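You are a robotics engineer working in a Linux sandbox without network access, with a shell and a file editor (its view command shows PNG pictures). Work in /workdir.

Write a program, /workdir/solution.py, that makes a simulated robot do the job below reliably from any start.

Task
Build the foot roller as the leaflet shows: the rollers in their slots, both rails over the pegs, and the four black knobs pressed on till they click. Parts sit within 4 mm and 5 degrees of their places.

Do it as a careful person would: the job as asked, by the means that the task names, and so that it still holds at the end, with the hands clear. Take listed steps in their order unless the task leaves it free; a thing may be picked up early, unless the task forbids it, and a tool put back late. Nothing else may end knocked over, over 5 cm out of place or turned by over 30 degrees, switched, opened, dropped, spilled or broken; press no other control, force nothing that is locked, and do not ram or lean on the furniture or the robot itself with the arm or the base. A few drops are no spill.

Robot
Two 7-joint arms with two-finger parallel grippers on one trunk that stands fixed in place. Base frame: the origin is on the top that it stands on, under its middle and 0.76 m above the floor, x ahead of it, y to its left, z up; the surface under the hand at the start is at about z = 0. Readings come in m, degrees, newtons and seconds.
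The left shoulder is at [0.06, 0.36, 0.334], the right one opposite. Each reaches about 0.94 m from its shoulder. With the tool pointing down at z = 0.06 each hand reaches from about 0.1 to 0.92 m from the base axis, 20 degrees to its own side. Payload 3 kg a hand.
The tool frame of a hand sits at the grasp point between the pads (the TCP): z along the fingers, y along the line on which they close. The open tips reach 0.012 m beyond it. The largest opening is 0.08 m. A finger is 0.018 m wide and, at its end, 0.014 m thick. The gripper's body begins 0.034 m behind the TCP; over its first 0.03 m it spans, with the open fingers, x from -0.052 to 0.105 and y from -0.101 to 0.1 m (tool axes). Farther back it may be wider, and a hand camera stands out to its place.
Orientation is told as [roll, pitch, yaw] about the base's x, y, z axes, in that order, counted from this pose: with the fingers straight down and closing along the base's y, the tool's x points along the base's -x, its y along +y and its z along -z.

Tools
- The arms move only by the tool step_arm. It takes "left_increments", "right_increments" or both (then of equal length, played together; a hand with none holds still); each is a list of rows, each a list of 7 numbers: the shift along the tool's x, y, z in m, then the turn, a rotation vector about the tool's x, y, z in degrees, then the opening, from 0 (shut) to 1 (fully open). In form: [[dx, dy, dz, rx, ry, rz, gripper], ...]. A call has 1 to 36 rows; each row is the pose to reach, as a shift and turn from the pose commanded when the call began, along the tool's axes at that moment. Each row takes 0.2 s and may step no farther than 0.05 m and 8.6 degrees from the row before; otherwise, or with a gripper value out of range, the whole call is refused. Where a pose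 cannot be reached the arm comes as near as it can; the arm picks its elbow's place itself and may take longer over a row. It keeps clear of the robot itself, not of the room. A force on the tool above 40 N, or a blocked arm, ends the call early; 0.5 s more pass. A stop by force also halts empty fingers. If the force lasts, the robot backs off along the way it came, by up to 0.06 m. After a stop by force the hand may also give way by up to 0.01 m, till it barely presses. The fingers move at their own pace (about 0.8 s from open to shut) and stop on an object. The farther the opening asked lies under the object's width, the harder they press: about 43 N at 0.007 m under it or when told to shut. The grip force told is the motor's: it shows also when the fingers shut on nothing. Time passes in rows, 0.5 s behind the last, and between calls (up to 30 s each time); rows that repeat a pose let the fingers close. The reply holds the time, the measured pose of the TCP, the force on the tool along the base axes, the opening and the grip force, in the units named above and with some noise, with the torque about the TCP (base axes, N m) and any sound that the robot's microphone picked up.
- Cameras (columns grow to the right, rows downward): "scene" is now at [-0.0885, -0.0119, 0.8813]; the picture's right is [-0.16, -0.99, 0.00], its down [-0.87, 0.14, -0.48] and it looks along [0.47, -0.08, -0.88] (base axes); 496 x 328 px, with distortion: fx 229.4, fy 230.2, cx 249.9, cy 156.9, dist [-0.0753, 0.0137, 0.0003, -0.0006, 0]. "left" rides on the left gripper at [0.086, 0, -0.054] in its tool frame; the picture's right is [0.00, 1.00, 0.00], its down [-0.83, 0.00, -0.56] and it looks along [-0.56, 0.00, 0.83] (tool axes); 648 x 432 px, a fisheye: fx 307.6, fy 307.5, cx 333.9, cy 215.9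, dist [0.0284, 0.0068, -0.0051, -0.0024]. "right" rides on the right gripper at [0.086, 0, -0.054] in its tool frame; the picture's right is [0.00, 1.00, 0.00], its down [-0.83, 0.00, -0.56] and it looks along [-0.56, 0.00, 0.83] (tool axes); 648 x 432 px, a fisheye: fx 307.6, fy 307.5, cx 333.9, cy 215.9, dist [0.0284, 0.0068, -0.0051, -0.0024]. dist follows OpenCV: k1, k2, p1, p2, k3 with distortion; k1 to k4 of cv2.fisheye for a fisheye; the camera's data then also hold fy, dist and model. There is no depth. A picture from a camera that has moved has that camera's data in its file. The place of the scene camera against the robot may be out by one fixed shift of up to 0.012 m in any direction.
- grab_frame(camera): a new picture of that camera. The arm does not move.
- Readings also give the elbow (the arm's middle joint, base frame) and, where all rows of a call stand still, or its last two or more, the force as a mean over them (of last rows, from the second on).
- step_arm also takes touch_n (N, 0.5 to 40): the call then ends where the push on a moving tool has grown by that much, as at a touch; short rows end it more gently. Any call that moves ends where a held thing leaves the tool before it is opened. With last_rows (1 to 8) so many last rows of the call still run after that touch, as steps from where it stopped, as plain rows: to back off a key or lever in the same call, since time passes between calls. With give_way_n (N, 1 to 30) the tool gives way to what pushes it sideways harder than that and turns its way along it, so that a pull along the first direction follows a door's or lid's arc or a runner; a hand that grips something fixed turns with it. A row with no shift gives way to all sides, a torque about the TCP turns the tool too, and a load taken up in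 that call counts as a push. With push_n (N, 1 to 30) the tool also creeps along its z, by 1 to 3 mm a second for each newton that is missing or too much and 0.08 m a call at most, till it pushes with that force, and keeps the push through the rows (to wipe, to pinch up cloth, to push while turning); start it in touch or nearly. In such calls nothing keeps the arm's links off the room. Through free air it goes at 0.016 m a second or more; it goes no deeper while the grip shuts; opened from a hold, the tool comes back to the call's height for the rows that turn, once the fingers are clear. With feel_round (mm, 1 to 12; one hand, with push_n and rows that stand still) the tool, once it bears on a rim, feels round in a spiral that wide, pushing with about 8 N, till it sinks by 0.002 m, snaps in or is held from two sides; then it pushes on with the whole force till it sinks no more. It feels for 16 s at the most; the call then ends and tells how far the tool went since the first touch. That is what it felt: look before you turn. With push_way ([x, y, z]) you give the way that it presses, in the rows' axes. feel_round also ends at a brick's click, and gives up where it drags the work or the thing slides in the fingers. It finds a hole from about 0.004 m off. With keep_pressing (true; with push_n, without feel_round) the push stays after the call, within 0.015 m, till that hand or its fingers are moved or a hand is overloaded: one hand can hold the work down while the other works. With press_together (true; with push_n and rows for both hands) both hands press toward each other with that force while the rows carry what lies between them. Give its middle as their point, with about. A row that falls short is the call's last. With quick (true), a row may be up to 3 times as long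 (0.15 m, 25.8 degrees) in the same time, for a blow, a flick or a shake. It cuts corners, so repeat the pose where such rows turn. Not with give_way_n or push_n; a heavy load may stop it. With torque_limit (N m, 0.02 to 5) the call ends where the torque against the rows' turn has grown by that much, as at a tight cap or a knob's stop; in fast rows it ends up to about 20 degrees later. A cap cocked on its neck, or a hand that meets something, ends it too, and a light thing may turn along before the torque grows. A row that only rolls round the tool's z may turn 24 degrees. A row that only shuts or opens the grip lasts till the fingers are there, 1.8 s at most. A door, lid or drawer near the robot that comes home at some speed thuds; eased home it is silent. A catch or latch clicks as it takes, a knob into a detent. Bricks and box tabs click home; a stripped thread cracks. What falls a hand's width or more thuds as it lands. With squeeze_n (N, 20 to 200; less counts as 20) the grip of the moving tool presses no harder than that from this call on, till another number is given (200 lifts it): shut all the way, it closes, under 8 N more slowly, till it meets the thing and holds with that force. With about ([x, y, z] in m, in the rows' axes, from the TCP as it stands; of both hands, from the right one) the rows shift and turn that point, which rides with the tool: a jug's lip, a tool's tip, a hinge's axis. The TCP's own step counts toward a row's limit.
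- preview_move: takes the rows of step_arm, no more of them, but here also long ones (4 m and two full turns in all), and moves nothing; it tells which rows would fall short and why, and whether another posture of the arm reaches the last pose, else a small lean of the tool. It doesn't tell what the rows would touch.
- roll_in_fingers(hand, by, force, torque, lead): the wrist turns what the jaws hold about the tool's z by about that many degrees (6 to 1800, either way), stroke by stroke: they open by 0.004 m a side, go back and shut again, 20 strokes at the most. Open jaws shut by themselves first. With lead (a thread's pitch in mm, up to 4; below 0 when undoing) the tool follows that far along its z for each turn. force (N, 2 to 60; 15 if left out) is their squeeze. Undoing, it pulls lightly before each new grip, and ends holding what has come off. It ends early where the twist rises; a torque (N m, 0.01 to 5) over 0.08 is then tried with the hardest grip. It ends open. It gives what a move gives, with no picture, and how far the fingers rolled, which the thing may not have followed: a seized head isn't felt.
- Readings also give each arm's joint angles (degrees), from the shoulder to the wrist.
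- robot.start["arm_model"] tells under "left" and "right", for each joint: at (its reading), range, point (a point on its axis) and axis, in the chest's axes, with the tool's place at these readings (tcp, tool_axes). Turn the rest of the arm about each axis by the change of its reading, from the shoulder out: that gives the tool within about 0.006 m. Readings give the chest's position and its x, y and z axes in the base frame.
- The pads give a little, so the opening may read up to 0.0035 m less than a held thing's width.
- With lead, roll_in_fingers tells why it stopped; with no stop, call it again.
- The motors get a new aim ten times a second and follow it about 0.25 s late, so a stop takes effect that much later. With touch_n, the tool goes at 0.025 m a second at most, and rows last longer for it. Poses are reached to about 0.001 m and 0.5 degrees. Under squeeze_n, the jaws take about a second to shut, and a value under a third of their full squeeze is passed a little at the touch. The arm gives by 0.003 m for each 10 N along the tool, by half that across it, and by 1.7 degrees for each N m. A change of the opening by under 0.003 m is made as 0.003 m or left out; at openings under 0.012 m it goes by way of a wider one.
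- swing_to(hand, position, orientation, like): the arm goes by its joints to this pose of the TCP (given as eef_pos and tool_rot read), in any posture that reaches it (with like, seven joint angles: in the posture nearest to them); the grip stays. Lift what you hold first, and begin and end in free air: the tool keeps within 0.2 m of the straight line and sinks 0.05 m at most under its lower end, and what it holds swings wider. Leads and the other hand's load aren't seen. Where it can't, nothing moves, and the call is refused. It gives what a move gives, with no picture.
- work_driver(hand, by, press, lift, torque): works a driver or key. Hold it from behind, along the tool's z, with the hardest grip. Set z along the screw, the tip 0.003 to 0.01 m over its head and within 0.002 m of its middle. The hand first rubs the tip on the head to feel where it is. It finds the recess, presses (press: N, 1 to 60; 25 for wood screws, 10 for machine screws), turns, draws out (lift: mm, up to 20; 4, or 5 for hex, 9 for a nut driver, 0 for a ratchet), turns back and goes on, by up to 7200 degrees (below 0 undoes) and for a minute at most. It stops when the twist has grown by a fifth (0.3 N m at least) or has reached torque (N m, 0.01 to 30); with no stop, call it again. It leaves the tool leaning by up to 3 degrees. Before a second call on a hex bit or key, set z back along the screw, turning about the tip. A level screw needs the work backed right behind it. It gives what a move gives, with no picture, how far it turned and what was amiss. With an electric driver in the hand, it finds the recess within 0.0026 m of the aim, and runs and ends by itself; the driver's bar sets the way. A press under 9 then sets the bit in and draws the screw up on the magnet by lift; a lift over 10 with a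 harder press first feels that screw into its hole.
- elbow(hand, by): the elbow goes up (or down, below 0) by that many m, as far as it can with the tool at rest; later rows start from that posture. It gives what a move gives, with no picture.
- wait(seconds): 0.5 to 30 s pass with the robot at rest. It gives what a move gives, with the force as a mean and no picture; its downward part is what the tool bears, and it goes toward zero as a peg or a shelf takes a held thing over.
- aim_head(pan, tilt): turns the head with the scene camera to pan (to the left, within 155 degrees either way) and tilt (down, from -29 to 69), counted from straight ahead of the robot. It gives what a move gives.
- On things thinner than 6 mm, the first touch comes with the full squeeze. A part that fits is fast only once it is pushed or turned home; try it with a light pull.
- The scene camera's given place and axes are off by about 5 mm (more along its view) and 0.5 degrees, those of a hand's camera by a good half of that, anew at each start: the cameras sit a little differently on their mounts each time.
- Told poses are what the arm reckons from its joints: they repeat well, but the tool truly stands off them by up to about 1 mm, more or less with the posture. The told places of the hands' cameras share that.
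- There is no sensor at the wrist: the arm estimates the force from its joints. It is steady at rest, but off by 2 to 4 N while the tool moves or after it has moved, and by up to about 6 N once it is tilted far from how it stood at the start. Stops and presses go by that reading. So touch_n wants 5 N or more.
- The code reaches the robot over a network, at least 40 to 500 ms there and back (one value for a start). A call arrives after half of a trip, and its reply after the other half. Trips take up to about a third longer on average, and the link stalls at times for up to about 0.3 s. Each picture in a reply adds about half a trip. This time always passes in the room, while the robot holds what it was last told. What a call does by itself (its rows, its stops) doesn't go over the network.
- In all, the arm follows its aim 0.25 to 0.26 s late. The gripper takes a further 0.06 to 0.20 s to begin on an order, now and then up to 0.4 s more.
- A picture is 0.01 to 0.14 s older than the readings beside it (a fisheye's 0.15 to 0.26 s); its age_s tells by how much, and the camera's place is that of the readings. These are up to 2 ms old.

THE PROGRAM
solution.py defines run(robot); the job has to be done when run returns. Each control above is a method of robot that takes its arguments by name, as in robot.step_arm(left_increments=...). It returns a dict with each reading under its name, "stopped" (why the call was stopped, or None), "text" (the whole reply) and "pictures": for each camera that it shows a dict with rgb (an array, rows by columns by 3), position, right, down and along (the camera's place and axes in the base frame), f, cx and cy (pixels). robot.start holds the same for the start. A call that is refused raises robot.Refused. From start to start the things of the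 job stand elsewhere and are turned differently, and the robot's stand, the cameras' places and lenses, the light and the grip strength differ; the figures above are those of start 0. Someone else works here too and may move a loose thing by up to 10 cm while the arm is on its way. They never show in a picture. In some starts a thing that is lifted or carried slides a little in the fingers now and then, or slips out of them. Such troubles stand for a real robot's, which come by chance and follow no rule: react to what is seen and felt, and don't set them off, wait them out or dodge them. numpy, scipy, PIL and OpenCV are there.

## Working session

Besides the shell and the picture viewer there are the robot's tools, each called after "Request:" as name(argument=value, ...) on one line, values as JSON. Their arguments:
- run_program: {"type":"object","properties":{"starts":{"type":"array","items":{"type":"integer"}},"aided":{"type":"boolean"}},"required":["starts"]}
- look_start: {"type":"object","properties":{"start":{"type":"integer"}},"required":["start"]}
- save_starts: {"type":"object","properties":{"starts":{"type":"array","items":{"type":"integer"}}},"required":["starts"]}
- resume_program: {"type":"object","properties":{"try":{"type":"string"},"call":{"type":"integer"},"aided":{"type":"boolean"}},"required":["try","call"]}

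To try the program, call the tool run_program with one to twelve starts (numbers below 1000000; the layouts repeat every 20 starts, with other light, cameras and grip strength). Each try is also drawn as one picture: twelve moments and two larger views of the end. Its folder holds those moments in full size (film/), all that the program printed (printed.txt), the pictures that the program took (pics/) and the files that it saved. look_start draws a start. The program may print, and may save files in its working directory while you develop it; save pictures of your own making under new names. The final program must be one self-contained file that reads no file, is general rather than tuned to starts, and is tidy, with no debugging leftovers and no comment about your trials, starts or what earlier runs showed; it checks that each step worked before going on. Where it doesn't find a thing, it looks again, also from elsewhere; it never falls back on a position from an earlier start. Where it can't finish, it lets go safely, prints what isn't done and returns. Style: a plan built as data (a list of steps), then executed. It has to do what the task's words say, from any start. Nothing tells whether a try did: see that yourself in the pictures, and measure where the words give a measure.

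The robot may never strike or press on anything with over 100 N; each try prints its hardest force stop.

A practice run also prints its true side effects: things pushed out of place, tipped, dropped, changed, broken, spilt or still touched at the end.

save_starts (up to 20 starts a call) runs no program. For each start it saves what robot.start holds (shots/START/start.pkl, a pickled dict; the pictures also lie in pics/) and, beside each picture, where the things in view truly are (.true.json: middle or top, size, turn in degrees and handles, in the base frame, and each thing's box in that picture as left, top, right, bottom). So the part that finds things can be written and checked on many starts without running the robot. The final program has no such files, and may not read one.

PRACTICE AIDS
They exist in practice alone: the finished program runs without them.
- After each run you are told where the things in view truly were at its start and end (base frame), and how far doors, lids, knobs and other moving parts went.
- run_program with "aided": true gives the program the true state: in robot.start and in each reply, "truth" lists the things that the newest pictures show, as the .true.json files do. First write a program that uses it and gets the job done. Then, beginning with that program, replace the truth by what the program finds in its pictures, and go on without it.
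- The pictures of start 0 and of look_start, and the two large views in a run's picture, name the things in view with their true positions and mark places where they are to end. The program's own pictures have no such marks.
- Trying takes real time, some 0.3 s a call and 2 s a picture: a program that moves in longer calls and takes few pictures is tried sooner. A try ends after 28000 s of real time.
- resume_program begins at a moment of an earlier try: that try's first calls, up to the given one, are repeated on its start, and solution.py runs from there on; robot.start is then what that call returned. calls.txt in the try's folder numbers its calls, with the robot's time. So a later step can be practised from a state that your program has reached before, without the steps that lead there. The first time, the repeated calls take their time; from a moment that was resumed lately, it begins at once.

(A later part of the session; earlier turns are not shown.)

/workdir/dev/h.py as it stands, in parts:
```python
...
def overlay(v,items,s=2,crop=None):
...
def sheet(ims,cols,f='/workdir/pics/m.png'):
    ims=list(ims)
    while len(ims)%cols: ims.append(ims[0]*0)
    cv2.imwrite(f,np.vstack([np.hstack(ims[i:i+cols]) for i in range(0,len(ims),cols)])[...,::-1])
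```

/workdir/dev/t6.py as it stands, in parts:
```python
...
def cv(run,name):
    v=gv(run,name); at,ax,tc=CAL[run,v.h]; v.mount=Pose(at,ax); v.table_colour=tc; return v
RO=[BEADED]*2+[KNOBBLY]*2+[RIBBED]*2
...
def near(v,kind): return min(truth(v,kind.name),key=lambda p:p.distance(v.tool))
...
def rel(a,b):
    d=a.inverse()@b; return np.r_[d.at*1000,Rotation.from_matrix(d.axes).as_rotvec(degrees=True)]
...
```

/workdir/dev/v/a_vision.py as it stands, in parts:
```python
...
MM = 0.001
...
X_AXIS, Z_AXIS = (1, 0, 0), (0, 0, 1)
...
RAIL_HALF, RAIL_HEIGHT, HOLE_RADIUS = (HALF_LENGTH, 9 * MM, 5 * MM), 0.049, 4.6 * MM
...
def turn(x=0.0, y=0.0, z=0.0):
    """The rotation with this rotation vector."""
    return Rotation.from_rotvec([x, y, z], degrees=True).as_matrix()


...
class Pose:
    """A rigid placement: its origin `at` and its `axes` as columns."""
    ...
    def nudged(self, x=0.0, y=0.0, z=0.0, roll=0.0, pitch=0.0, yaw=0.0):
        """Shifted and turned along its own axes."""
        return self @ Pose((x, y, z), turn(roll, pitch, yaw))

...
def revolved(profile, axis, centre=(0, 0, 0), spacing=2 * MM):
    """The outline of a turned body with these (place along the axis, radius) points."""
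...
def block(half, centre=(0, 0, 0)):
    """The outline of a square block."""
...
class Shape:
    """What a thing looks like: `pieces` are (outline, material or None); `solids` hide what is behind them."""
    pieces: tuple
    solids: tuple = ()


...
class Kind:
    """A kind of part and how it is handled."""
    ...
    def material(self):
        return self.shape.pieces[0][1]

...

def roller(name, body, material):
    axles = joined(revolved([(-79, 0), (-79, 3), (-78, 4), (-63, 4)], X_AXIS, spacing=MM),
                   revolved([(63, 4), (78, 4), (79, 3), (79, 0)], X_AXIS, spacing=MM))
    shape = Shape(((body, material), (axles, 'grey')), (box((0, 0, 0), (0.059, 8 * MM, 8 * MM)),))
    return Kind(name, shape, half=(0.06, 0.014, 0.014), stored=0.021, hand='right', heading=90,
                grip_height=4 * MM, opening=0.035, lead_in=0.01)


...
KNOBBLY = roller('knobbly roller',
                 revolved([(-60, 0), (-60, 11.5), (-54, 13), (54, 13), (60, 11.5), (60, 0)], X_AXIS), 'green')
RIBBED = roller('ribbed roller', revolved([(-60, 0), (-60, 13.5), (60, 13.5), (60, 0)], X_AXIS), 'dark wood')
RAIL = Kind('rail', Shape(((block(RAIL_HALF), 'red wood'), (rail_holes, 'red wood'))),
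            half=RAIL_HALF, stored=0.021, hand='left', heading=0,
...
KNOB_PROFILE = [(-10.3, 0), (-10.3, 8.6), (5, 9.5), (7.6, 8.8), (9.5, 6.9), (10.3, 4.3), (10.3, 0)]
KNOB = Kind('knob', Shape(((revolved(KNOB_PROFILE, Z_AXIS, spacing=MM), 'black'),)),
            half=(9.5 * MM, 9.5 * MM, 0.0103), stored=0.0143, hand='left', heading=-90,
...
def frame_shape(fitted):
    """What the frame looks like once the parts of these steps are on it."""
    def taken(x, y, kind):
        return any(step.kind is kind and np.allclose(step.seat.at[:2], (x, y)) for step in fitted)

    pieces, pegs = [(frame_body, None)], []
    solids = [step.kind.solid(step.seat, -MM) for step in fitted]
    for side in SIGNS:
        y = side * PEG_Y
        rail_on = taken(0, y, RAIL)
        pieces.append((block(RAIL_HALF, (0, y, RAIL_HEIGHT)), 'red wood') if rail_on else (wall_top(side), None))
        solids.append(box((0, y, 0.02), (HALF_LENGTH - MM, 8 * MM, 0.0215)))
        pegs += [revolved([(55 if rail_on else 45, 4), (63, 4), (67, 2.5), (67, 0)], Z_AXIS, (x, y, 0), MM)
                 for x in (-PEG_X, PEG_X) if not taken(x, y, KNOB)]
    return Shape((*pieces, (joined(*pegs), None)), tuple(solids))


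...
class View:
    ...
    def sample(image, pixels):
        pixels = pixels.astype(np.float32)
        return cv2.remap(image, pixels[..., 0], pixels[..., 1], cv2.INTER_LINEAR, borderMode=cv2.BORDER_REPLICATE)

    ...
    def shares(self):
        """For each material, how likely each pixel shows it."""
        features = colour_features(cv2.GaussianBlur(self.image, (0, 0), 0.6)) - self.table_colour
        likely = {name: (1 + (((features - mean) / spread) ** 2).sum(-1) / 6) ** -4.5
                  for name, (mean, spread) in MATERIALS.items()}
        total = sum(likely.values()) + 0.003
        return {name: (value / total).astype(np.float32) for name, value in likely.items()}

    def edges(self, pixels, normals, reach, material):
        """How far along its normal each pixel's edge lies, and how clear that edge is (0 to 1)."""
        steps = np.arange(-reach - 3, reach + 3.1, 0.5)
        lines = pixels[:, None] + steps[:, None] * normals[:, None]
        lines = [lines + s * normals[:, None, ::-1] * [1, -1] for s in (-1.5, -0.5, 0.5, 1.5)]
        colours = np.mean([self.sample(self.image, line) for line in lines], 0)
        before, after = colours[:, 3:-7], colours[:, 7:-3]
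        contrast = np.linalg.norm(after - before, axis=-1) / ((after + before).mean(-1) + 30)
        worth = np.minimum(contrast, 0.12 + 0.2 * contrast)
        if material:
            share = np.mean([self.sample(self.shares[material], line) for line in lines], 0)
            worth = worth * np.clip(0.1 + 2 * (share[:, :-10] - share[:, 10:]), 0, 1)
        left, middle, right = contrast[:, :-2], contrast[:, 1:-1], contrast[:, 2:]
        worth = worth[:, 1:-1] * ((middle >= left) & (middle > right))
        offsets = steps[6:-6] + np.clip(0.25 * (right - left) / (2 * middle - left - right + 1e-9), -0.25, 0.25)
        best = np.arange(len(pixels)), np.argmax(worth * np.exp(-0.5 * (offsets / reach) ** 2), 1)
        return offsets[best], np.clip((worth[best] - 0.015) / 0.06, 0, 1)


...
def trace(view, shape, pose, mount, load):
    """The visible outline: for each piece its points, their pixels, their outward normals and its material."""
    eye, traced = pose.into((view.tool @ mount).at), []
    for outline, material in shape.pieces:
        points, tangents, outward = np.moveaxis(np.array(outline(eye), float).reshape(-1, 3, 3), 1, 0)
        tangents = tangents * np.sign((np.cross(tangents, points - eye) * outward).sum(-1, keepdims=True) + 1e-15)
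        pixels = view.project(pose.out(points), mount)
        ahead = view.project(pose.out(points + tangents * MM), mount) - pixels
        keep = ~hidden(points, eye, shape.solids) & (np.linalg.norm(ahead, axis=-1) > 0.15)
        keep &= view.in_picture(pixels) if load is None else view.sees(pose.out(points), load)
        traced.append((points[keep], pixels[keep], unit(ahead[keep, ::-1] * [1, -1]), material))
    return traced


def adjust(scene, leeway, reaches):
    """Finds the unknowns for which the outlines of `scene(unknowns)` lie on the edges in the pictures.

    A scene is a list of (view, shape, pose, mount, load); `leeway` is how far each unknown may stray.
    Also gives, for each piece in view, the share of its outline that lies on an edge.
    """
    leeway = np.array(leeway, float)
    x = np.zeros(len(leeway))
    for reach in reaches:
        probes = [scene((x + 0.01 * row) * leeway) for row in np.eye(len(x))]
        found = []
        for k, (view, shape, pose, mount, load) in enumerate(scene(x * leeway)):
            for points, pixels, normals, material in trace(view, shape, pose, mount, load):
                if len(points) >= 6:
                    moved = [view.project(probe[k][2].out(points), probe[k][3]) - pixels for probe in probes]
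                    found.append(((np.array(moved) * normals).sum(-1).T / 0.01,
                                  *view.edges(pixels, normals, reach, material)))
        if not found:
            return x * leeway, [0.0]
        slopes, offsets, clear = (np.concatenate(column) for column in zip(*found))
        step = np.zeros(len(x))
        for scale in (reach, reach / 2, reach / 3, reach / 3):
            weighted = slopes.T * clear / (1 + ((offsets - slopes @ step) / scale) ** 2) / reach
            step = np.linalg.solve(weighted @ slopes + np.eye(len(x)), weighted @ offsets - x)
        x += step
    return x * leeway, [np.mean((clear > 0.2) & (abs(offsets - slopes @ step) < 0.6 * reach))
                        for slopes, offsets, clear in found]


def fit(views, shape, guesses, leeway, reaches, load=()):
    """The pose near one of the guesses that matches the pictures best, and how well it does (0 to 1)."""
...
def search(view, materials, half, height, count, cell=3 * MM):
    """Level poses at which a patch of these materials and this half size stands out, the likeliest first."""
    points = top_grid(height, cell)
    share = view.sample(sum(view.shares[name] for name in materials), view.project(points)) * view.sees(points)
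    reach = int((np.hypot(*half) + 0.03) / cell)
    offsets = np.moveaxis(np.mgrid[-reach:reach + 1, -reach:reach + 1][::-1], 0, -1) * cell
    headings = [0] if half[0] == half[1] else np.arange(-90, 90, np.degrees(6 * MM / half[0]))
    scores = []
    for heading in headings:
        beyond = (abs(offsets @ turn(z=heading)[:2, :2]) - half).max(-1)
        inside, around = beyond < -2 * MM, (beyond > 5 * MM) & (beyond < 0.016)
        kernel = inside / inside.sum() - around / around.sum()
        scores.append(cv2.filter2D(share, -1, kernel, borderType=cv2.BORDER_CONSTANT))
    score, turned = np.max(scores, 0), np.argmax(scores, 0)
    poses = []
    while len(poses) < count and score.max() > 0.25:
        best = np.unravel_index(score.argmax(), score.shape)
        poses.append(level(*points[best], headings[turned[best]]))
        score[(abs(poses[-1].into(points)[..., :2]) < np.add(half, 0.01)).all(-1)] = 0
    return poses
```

View /workdir/pics/m.png

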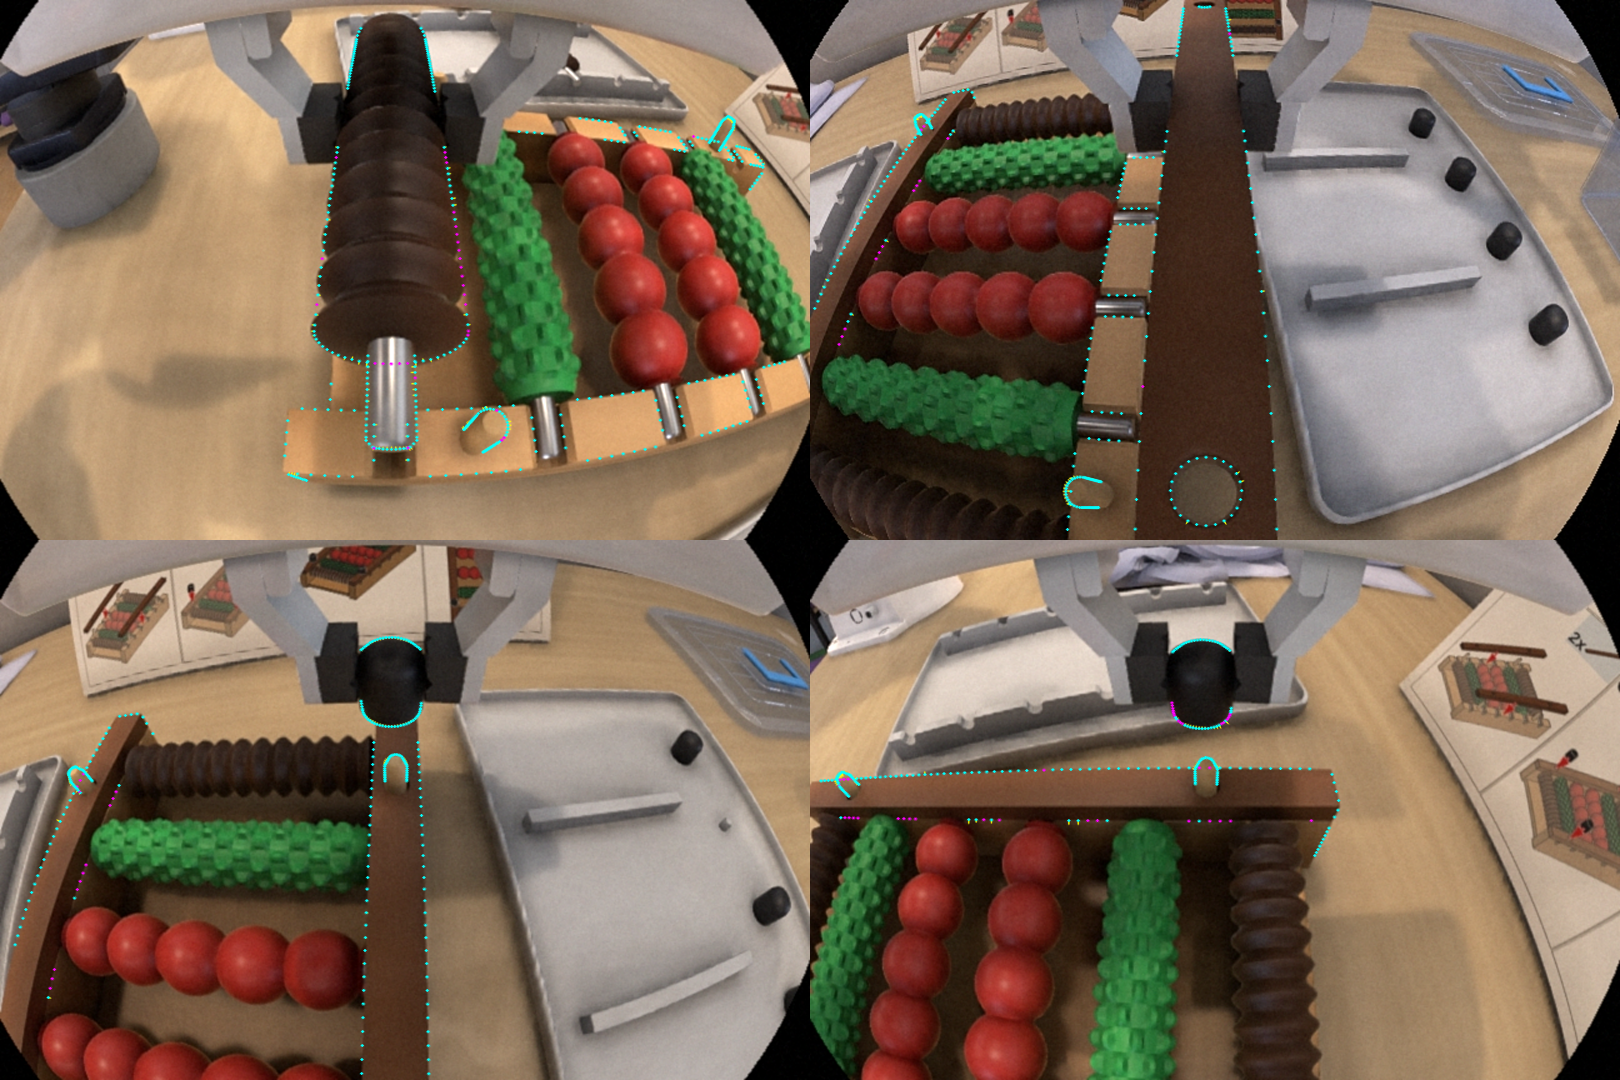

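```bash
cd /workdir/dev; python - <<'E'
s=open('v/a_vision.py').read()
s=s.replace("[(-79, 0), (-79, 3), (-78, 4), (-63, 4)]","[(-79, 0), (-79, 2.8), (-78.3, 3.5), (-63, 3.5)]").replace("[(63, 4), (78, 4), (79, 3), (79, 0)]","[(63, 3.5), (78.3, 3.5), (79, 2.8), (79, 0)]")
s=s.replace("revolved([(-60, 0), (-60, 13.5), (60, 13.5), (60, 0)], X_AXIS)","revolved([(-60, 0), *((s, 11 if s % 10 else 14) for s in range(-60, 61, 5)), (60, 0)], X_AXIS)")
open('v/a_vision.py','w').write(s)
E
cat > t12.py <<'E'
from t6 import *
ims=[]
for run,k in [('006_start16',0),('006_start16',2),('006_start16',4),('006_start4',5)]:
    v=cv(run,f'ro{k}_above'); kind=RO[k]; T=near(v,kind); G=v.tool@Pose((0,0,.004),turn(y=180))
    P,q=fit([v],kind.shape,[G],[.003,.0001,.0001,.01,.01,.01],(12,8,5,4,3)); print(rel(G,P),rel(G,T)[:3],q)
    ims.append(overlay(v,[(kind.shape,P,())],2.7,(240,0,150,380)))
sheet(ims,4)
E
OMP_NUM_THREADS=1 python t12.py
```

```text
[-0.   0.1  0.   0.   0.  -0. ] [-0.6  0.3 -0. ] 0.6082930756843801
[-0. -0. -0. -0.  0. -0.] [ 0.   0.3 -1.4] 0.50390625
[-0.9 -0.1 -0.1 -0.  -0.   0. ] [-1.5  0.3 -1.2] 0.5866320571057755
[ 0.4  0.   0.   0.  -0.  -0. ] [-0.3  0.5 -0.3] 0.5237735410369682
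```

View /workdir/pics/m.png

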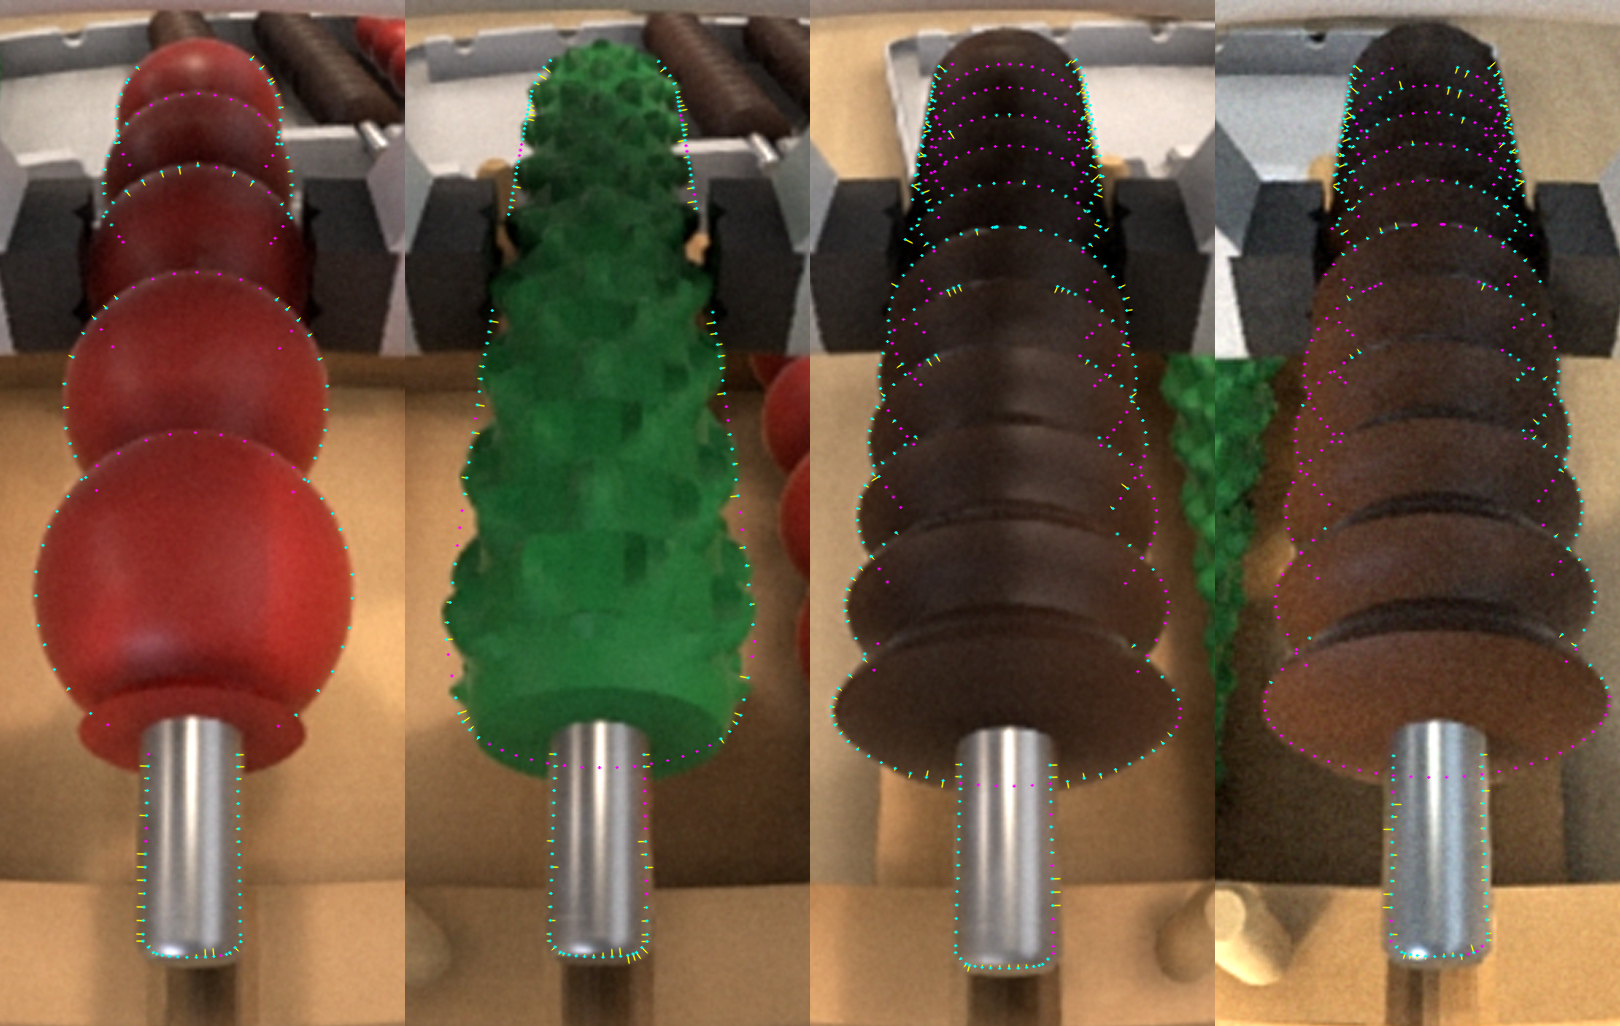

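```bash
cd /workdir/dev; python - <<'E'
s=open('v/a_vision.py').read()
s=s.replace('''            share = np.mean([self.sample(self.shares[material], line) for line in lines], 0)''','''            share = np.mean([self.sample(self.share(materials), line) for line in lines], 0)''')
s=s.replace("def edges(self, pixels, normals, reach, material):","def share(self, materials):\n        return sum(self.shares[name] for name in materials)\n\n    def edges(self, pixels, normals, reach, materials):").replace("        if material:\n","        if materials:\n")
s=s.replace('''            share = np.mean([self.sample(self.share(materials), line) for line in lines], 0)''','''            share = self.sample(self.share(materials), np.vstack(lines)).reshape(4, len(pixels), -1).mean(0)''')
s=s.replace("sum(view.shares[name] for name in materials)","view.share(materials)")
s=s.replace("(outline, material or None)","(outline, its materials, if known)")
s=s.replace("for outline, material in","for outline, materials in").replace("[1, -1]), material))","[1, -1]), materials))").replace("normals, material in trace","normals, materials in trace").replace("reach, material)))","reach, materials)))").replace("and its material.","and its materials.")
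s=s.replace("return self.shape.pieces[0][1]","return self.shape.pieces[0][1][0]")
s=s.replace("def roller(name, body, material):","def roller(name, body, *materials):").replace("((body, material), (axles, 'grey'))","((body, materials), (axles, ['grey']))")
s=s.replace("X_AXIS), 'dark wood')","X_AXIS),\n                'dark wood', 'red wood', 'black')")
s=s.replace("Shape(((block(RAIL_HALF), 'red wood'), (rail_holes, 'red wood')))","Shape(((block(RAIL_HALF), RAIL_WOODS), (rail_holes, RAIL_WOODS)))").replace("RAIL = Kind(","RAIL_WOODS = ['red wood', 'dark wood']\nRAIL = Kind(").replace("RAIL_HEIGHT)), 'red wood')","RAIL_HEIGHT)), RAIL_WOODS)")
s=s.replace("spacing=MM), 'black'),","spacing=MM), ['black']),")
s=s.replace("(-79, 2.8), (-78.3, 3.5), (-63, 3.5)","(-79, 3), (-78.3, 3.7), (-63, 3.7)").replace("(63, 3.5), (78.3, 3.5), (79, 2.8)","(63, 3.7), (78.3, 3.7), (79, 3)")
open('v/a_vision.py','w').write(s)
E
cat > t12.py <<'E'
from t6 import *
for run in ['004_start0','006_start16','006_start4','006_start7','006_start11']:
  for k in range(6):
    if not os.path.exists(f'../runs/{run}/ro{k}_above.pkl'): continue
    v=cv(run,f'ro{k}_above'); kind=RO[k]; T=near(v,kind); G=v.tool@Pose((0,0,.004),turn(y=180))
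    P,q=fit([v],kind.shape,[G],[.003,.0003,.001,.01,1,.3],(16,10,6,4,3))
    qs=[fit([v],kind.shape,[G.nudged(x=d)],[.003,.0003,.001,.01,1,.3],(16,10,6,4,3)) for d in (-.012,-.006,-.003,.003,.006,.012)]
    print(run[9:],k,rel(G,P)[[0,1,2,4,5]],'true',rel(G,T)[[0,1,2]],'%.2f |'%q,' '.join('%.1f:%.2f'%(rel(P,p)[0],q) for p,q in qs))
E
OMP_NUM_THREADS=1 python t12.py
```

```text
0 0 [ 0.9 -0.  -0.4  0.3 -0.2] true [0.3 0.1 0.1] 0.65 | -10.1:0.17 -0.0:0.67 -0.0:0.66 0.0:0.64 0.0:0.64 10.6:0.26
0 1 [ 0.4  0.2 -0.3 -0.1 -0.4] true [ 0.1 -0.2 -0.6] 0.55 | -4.7:0.35 -0.0:0.57 -0.0:0.58 0.0:0.56 0.0:0.56 11.2:0.19
0 2 [-0.5  0.  -1.9 -0.2 -0.6] true [-0.9 -0.3 -1.4] 0.66 | -6.2:0.43 0.0:0.66 -0.0:0.66 0.1:0.67 4.2:0.58 7.5:0.49
0 3 [ 1.1  0.1 -1.6 -0.3 -0.3] true [ 1.6  0.2 -1.5] 0.52 | -8.1:0.31 -0.1:0.51 -0.0:0.51 0.0:0.53 4.6:0.40 4.9:0.37
0 4 [ 0.8 -0.   0.4 -0.4 -0.3] true [0.8 0.  0.5] 0.66 | -9.7:0.29 -9.6:0.30 -0.0:0.66 0.0:0.67 4.5:0.32 10.3:0.34
0 5 [1.4 0.1 0.3 0.2 0.3] true [ 0.8 -0.3 -0. ] 0.51 | -9.9:0.23 -9.8:0.23 -0.9:0.40 0.0:0.52 0.5:0.52 10.0:0.31
16 0 [-0.1 -0.   0.3 -0.1 -0.3] true [-0.6  0.3 -0. ] 0.72 | -3.5:0.44 -0.0:0.72 -0.0:0.72 0.0:0.72 0.1:0.72 11.1:0.26
16 1 [-0.2  0.1  0.9  0.6 -0.1] true [-0.3  0.8  0.6] 0.66 | -3.7:0.34 -0.6:0.72 -0.5:0.69 -0.1:0.62 0.1:0.68 9.8:0.29
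16 2 [-0.2 -0.2 -0.7 -0.5  0.1] true [ 0.   0.3 -1.4] 0.58 | -8.7:0.27 -0.2:0.59 -0.1:0.58 0.1:0.58 4.7:0.49 11.9:0.38
16 3 [-0.7 -0.1 -1.7  0.2  0.4] true [-0.3  0.8 -2.1] 0.60 | -7.9:0.38 -0.2:0.66 -0.2:0.64 -0.1:0.63 5.0:0.54 9.4:0.40
16 4 [-0.7 -0.  -0.4 -0.2  0.2] true [-1.5  0.3 -1.2] 0.65 | -9.8:0.31 -0.6:0.62 -0.0:0.65 0.0:0.66 9.1:0.35 11.7:0.30
16 5 [-0.5  0.1 -0.   0.2 -0.1] true [ 0.1  0.9 -0. ] 0.54 | -10.0:0.28 -4.0:0.37 -0.0:0.55 0.0:0.54 7.6:0.36 9.8:0.32
4 0 [ 0.4  0.1  0.1 -0.5 -0.3] true [0.  0.5 0.1] 0.59 | -10.4:0.17 -0.0:0.59 -0.0:0.60 0.0:0.59 0.0:0.61 12.6:0.22
4 1 [ 1.3  0.2  0.4 -0.1 -0.3] true [ 0.9  0.5 -0.4] 0.58 | -14.9:0.12 -0.0:0.59 0.0:0.61 0.0:0.57 0.0:0.58 8.9:0.27
4 2 [ 1.4  0.1 -1.6 -1.  -0.4] true [ 0.3  0.9 -0.9] 0.62 | -11.4:0.28 -0.1:0.63 -0.0:0.62 0.0:0.65 3.1:0.52 9.1:0.38
4 3 [-0.   0.  -0.8  0.3 -0.3] true [-0.1  0.8 -1.3] 0.63 | -10.5:0.26 -0.1:0.61 -0.0:0.61 0.0:0.55 4.7:0.52 10.7:0.42
4 4 [ 0.7  0.   0.1 -0.3 -0.3] true [-0.4  0.6  0.2] 0.60 | -9.9:0.35 -9.8:0.35 -0.0:0.60 0.0:0.61 5.2:0.31 10.3:0.39
4 5 [-0.   0.1  0.5 -0.1 -0.2] true [-0.3  0.5 -0.3] 0.51 | -9.8:0.33 -9.7:0.35 -0.0:0.55 0.0:0.53 5.4:0.34 10.3:0.31
7 0 [ 0.  -0.  -0.3  0.4 -0.3] true [ 0.4 -0.3  0.6] 0.72 | -11.1:0.20 -0.2:0.75 -0.1:0.75 0.0:0.72 0.1:0.71 9.1:0.32
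7 1 [ 0.6  0.1 -0.9  0.7 -0. ] true [-0.7 -0.5 -0.2] 0.71 | -11.2:0.23 -0.0:0.70 -0.0:0.70 0.0:0.71 0.0:0.69 9.9:0.28
7 2 [ 0.8 -0.1 -1.8  0.2  0. ] true [ 0.6  0.  -1.8] 0.63 | -11.0:0.30 -0.0:0.66 -0.0:0.66 -0.0:0.63 3.7:0.48 8.4:0.36
7 3 [ 0.4 -0.  -1.   0.4  0.1] true [ 0.1  0.1 -1.5] 0.67 | -11.2:0.32 -0.2:0.66 -0.0:0.67 0.0:0.69 4.1:0.53 7.4:0.40
7 4 [ 0.5 -0.   0.2  0.4  0.2] true [ 0.9 -0.1 -0.7] 0.73 | -9.4:0.33 -9.4:0.31 -0.0:0.73 0.0:0.73 2.8:0.45 10.3:0.39
7 5 [ 0.2  0.  -0.6  0.  -0. ] true [-0.7 -0.5 -0.7] 0.66 | -9.7:0.36 -8.0:0.29 -0.0:0.65 0.0:0.66 5.1:0.38 10.1:0.37
11 0 [ 0.3 -0.  -0.  -0.2  0.4] true [-0.8  0.3  0.2] 0.50 | -3.5:0.35 -0.1:0.50 -0.0:0.51 0.0:0.50 0.0:0.50 16.8:0.22
11 1 [ 1.5 -0.1  0.1  0.5  0.3] true [ 1.4 -0.2 -0. ] 0.57 | -14.8:0.12 -0.0:0.58 -0.0:0.60 -0.0:0.59 0.0:0.59 11.3:0.22
11 2 [ 0.4 -0.1 -1.6 -0.5  0.2] true [ 0.4 -0.1 -1.4] 0.50 | -5.9:0.33 -0.0:0.48 0.0:0.48 0.1:0.49 5.3:0.42 11.6:0.30
11 3 [-1.  -0.2 -1.2  0.1  0.7] true [-1.4  0.  -1.2] 0.58 | -5.1:0.40 -0.1:0.61 -0.1:0.61 0.8:0.58 5.1:0.47 8.6:0.44
11 4 [-0.3 -0.1  0.1  0.1  0.4] true [-0.4  0.  -0.4] 0.41 | -9.6:0.26 -9.5:0.27 0.0:0.41 0.0:0.41 10.1:0.36 10.5:0.36
11 5 [ 0.1 -0.   0.3  0.1  0.3] true [-0.5 -0.2 -0.2] 0.50 | -9.8:0.26 -9.7:0.25 -0.0:0.49 0.0:0.49 6.0:0.27 10.2:0.29
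```

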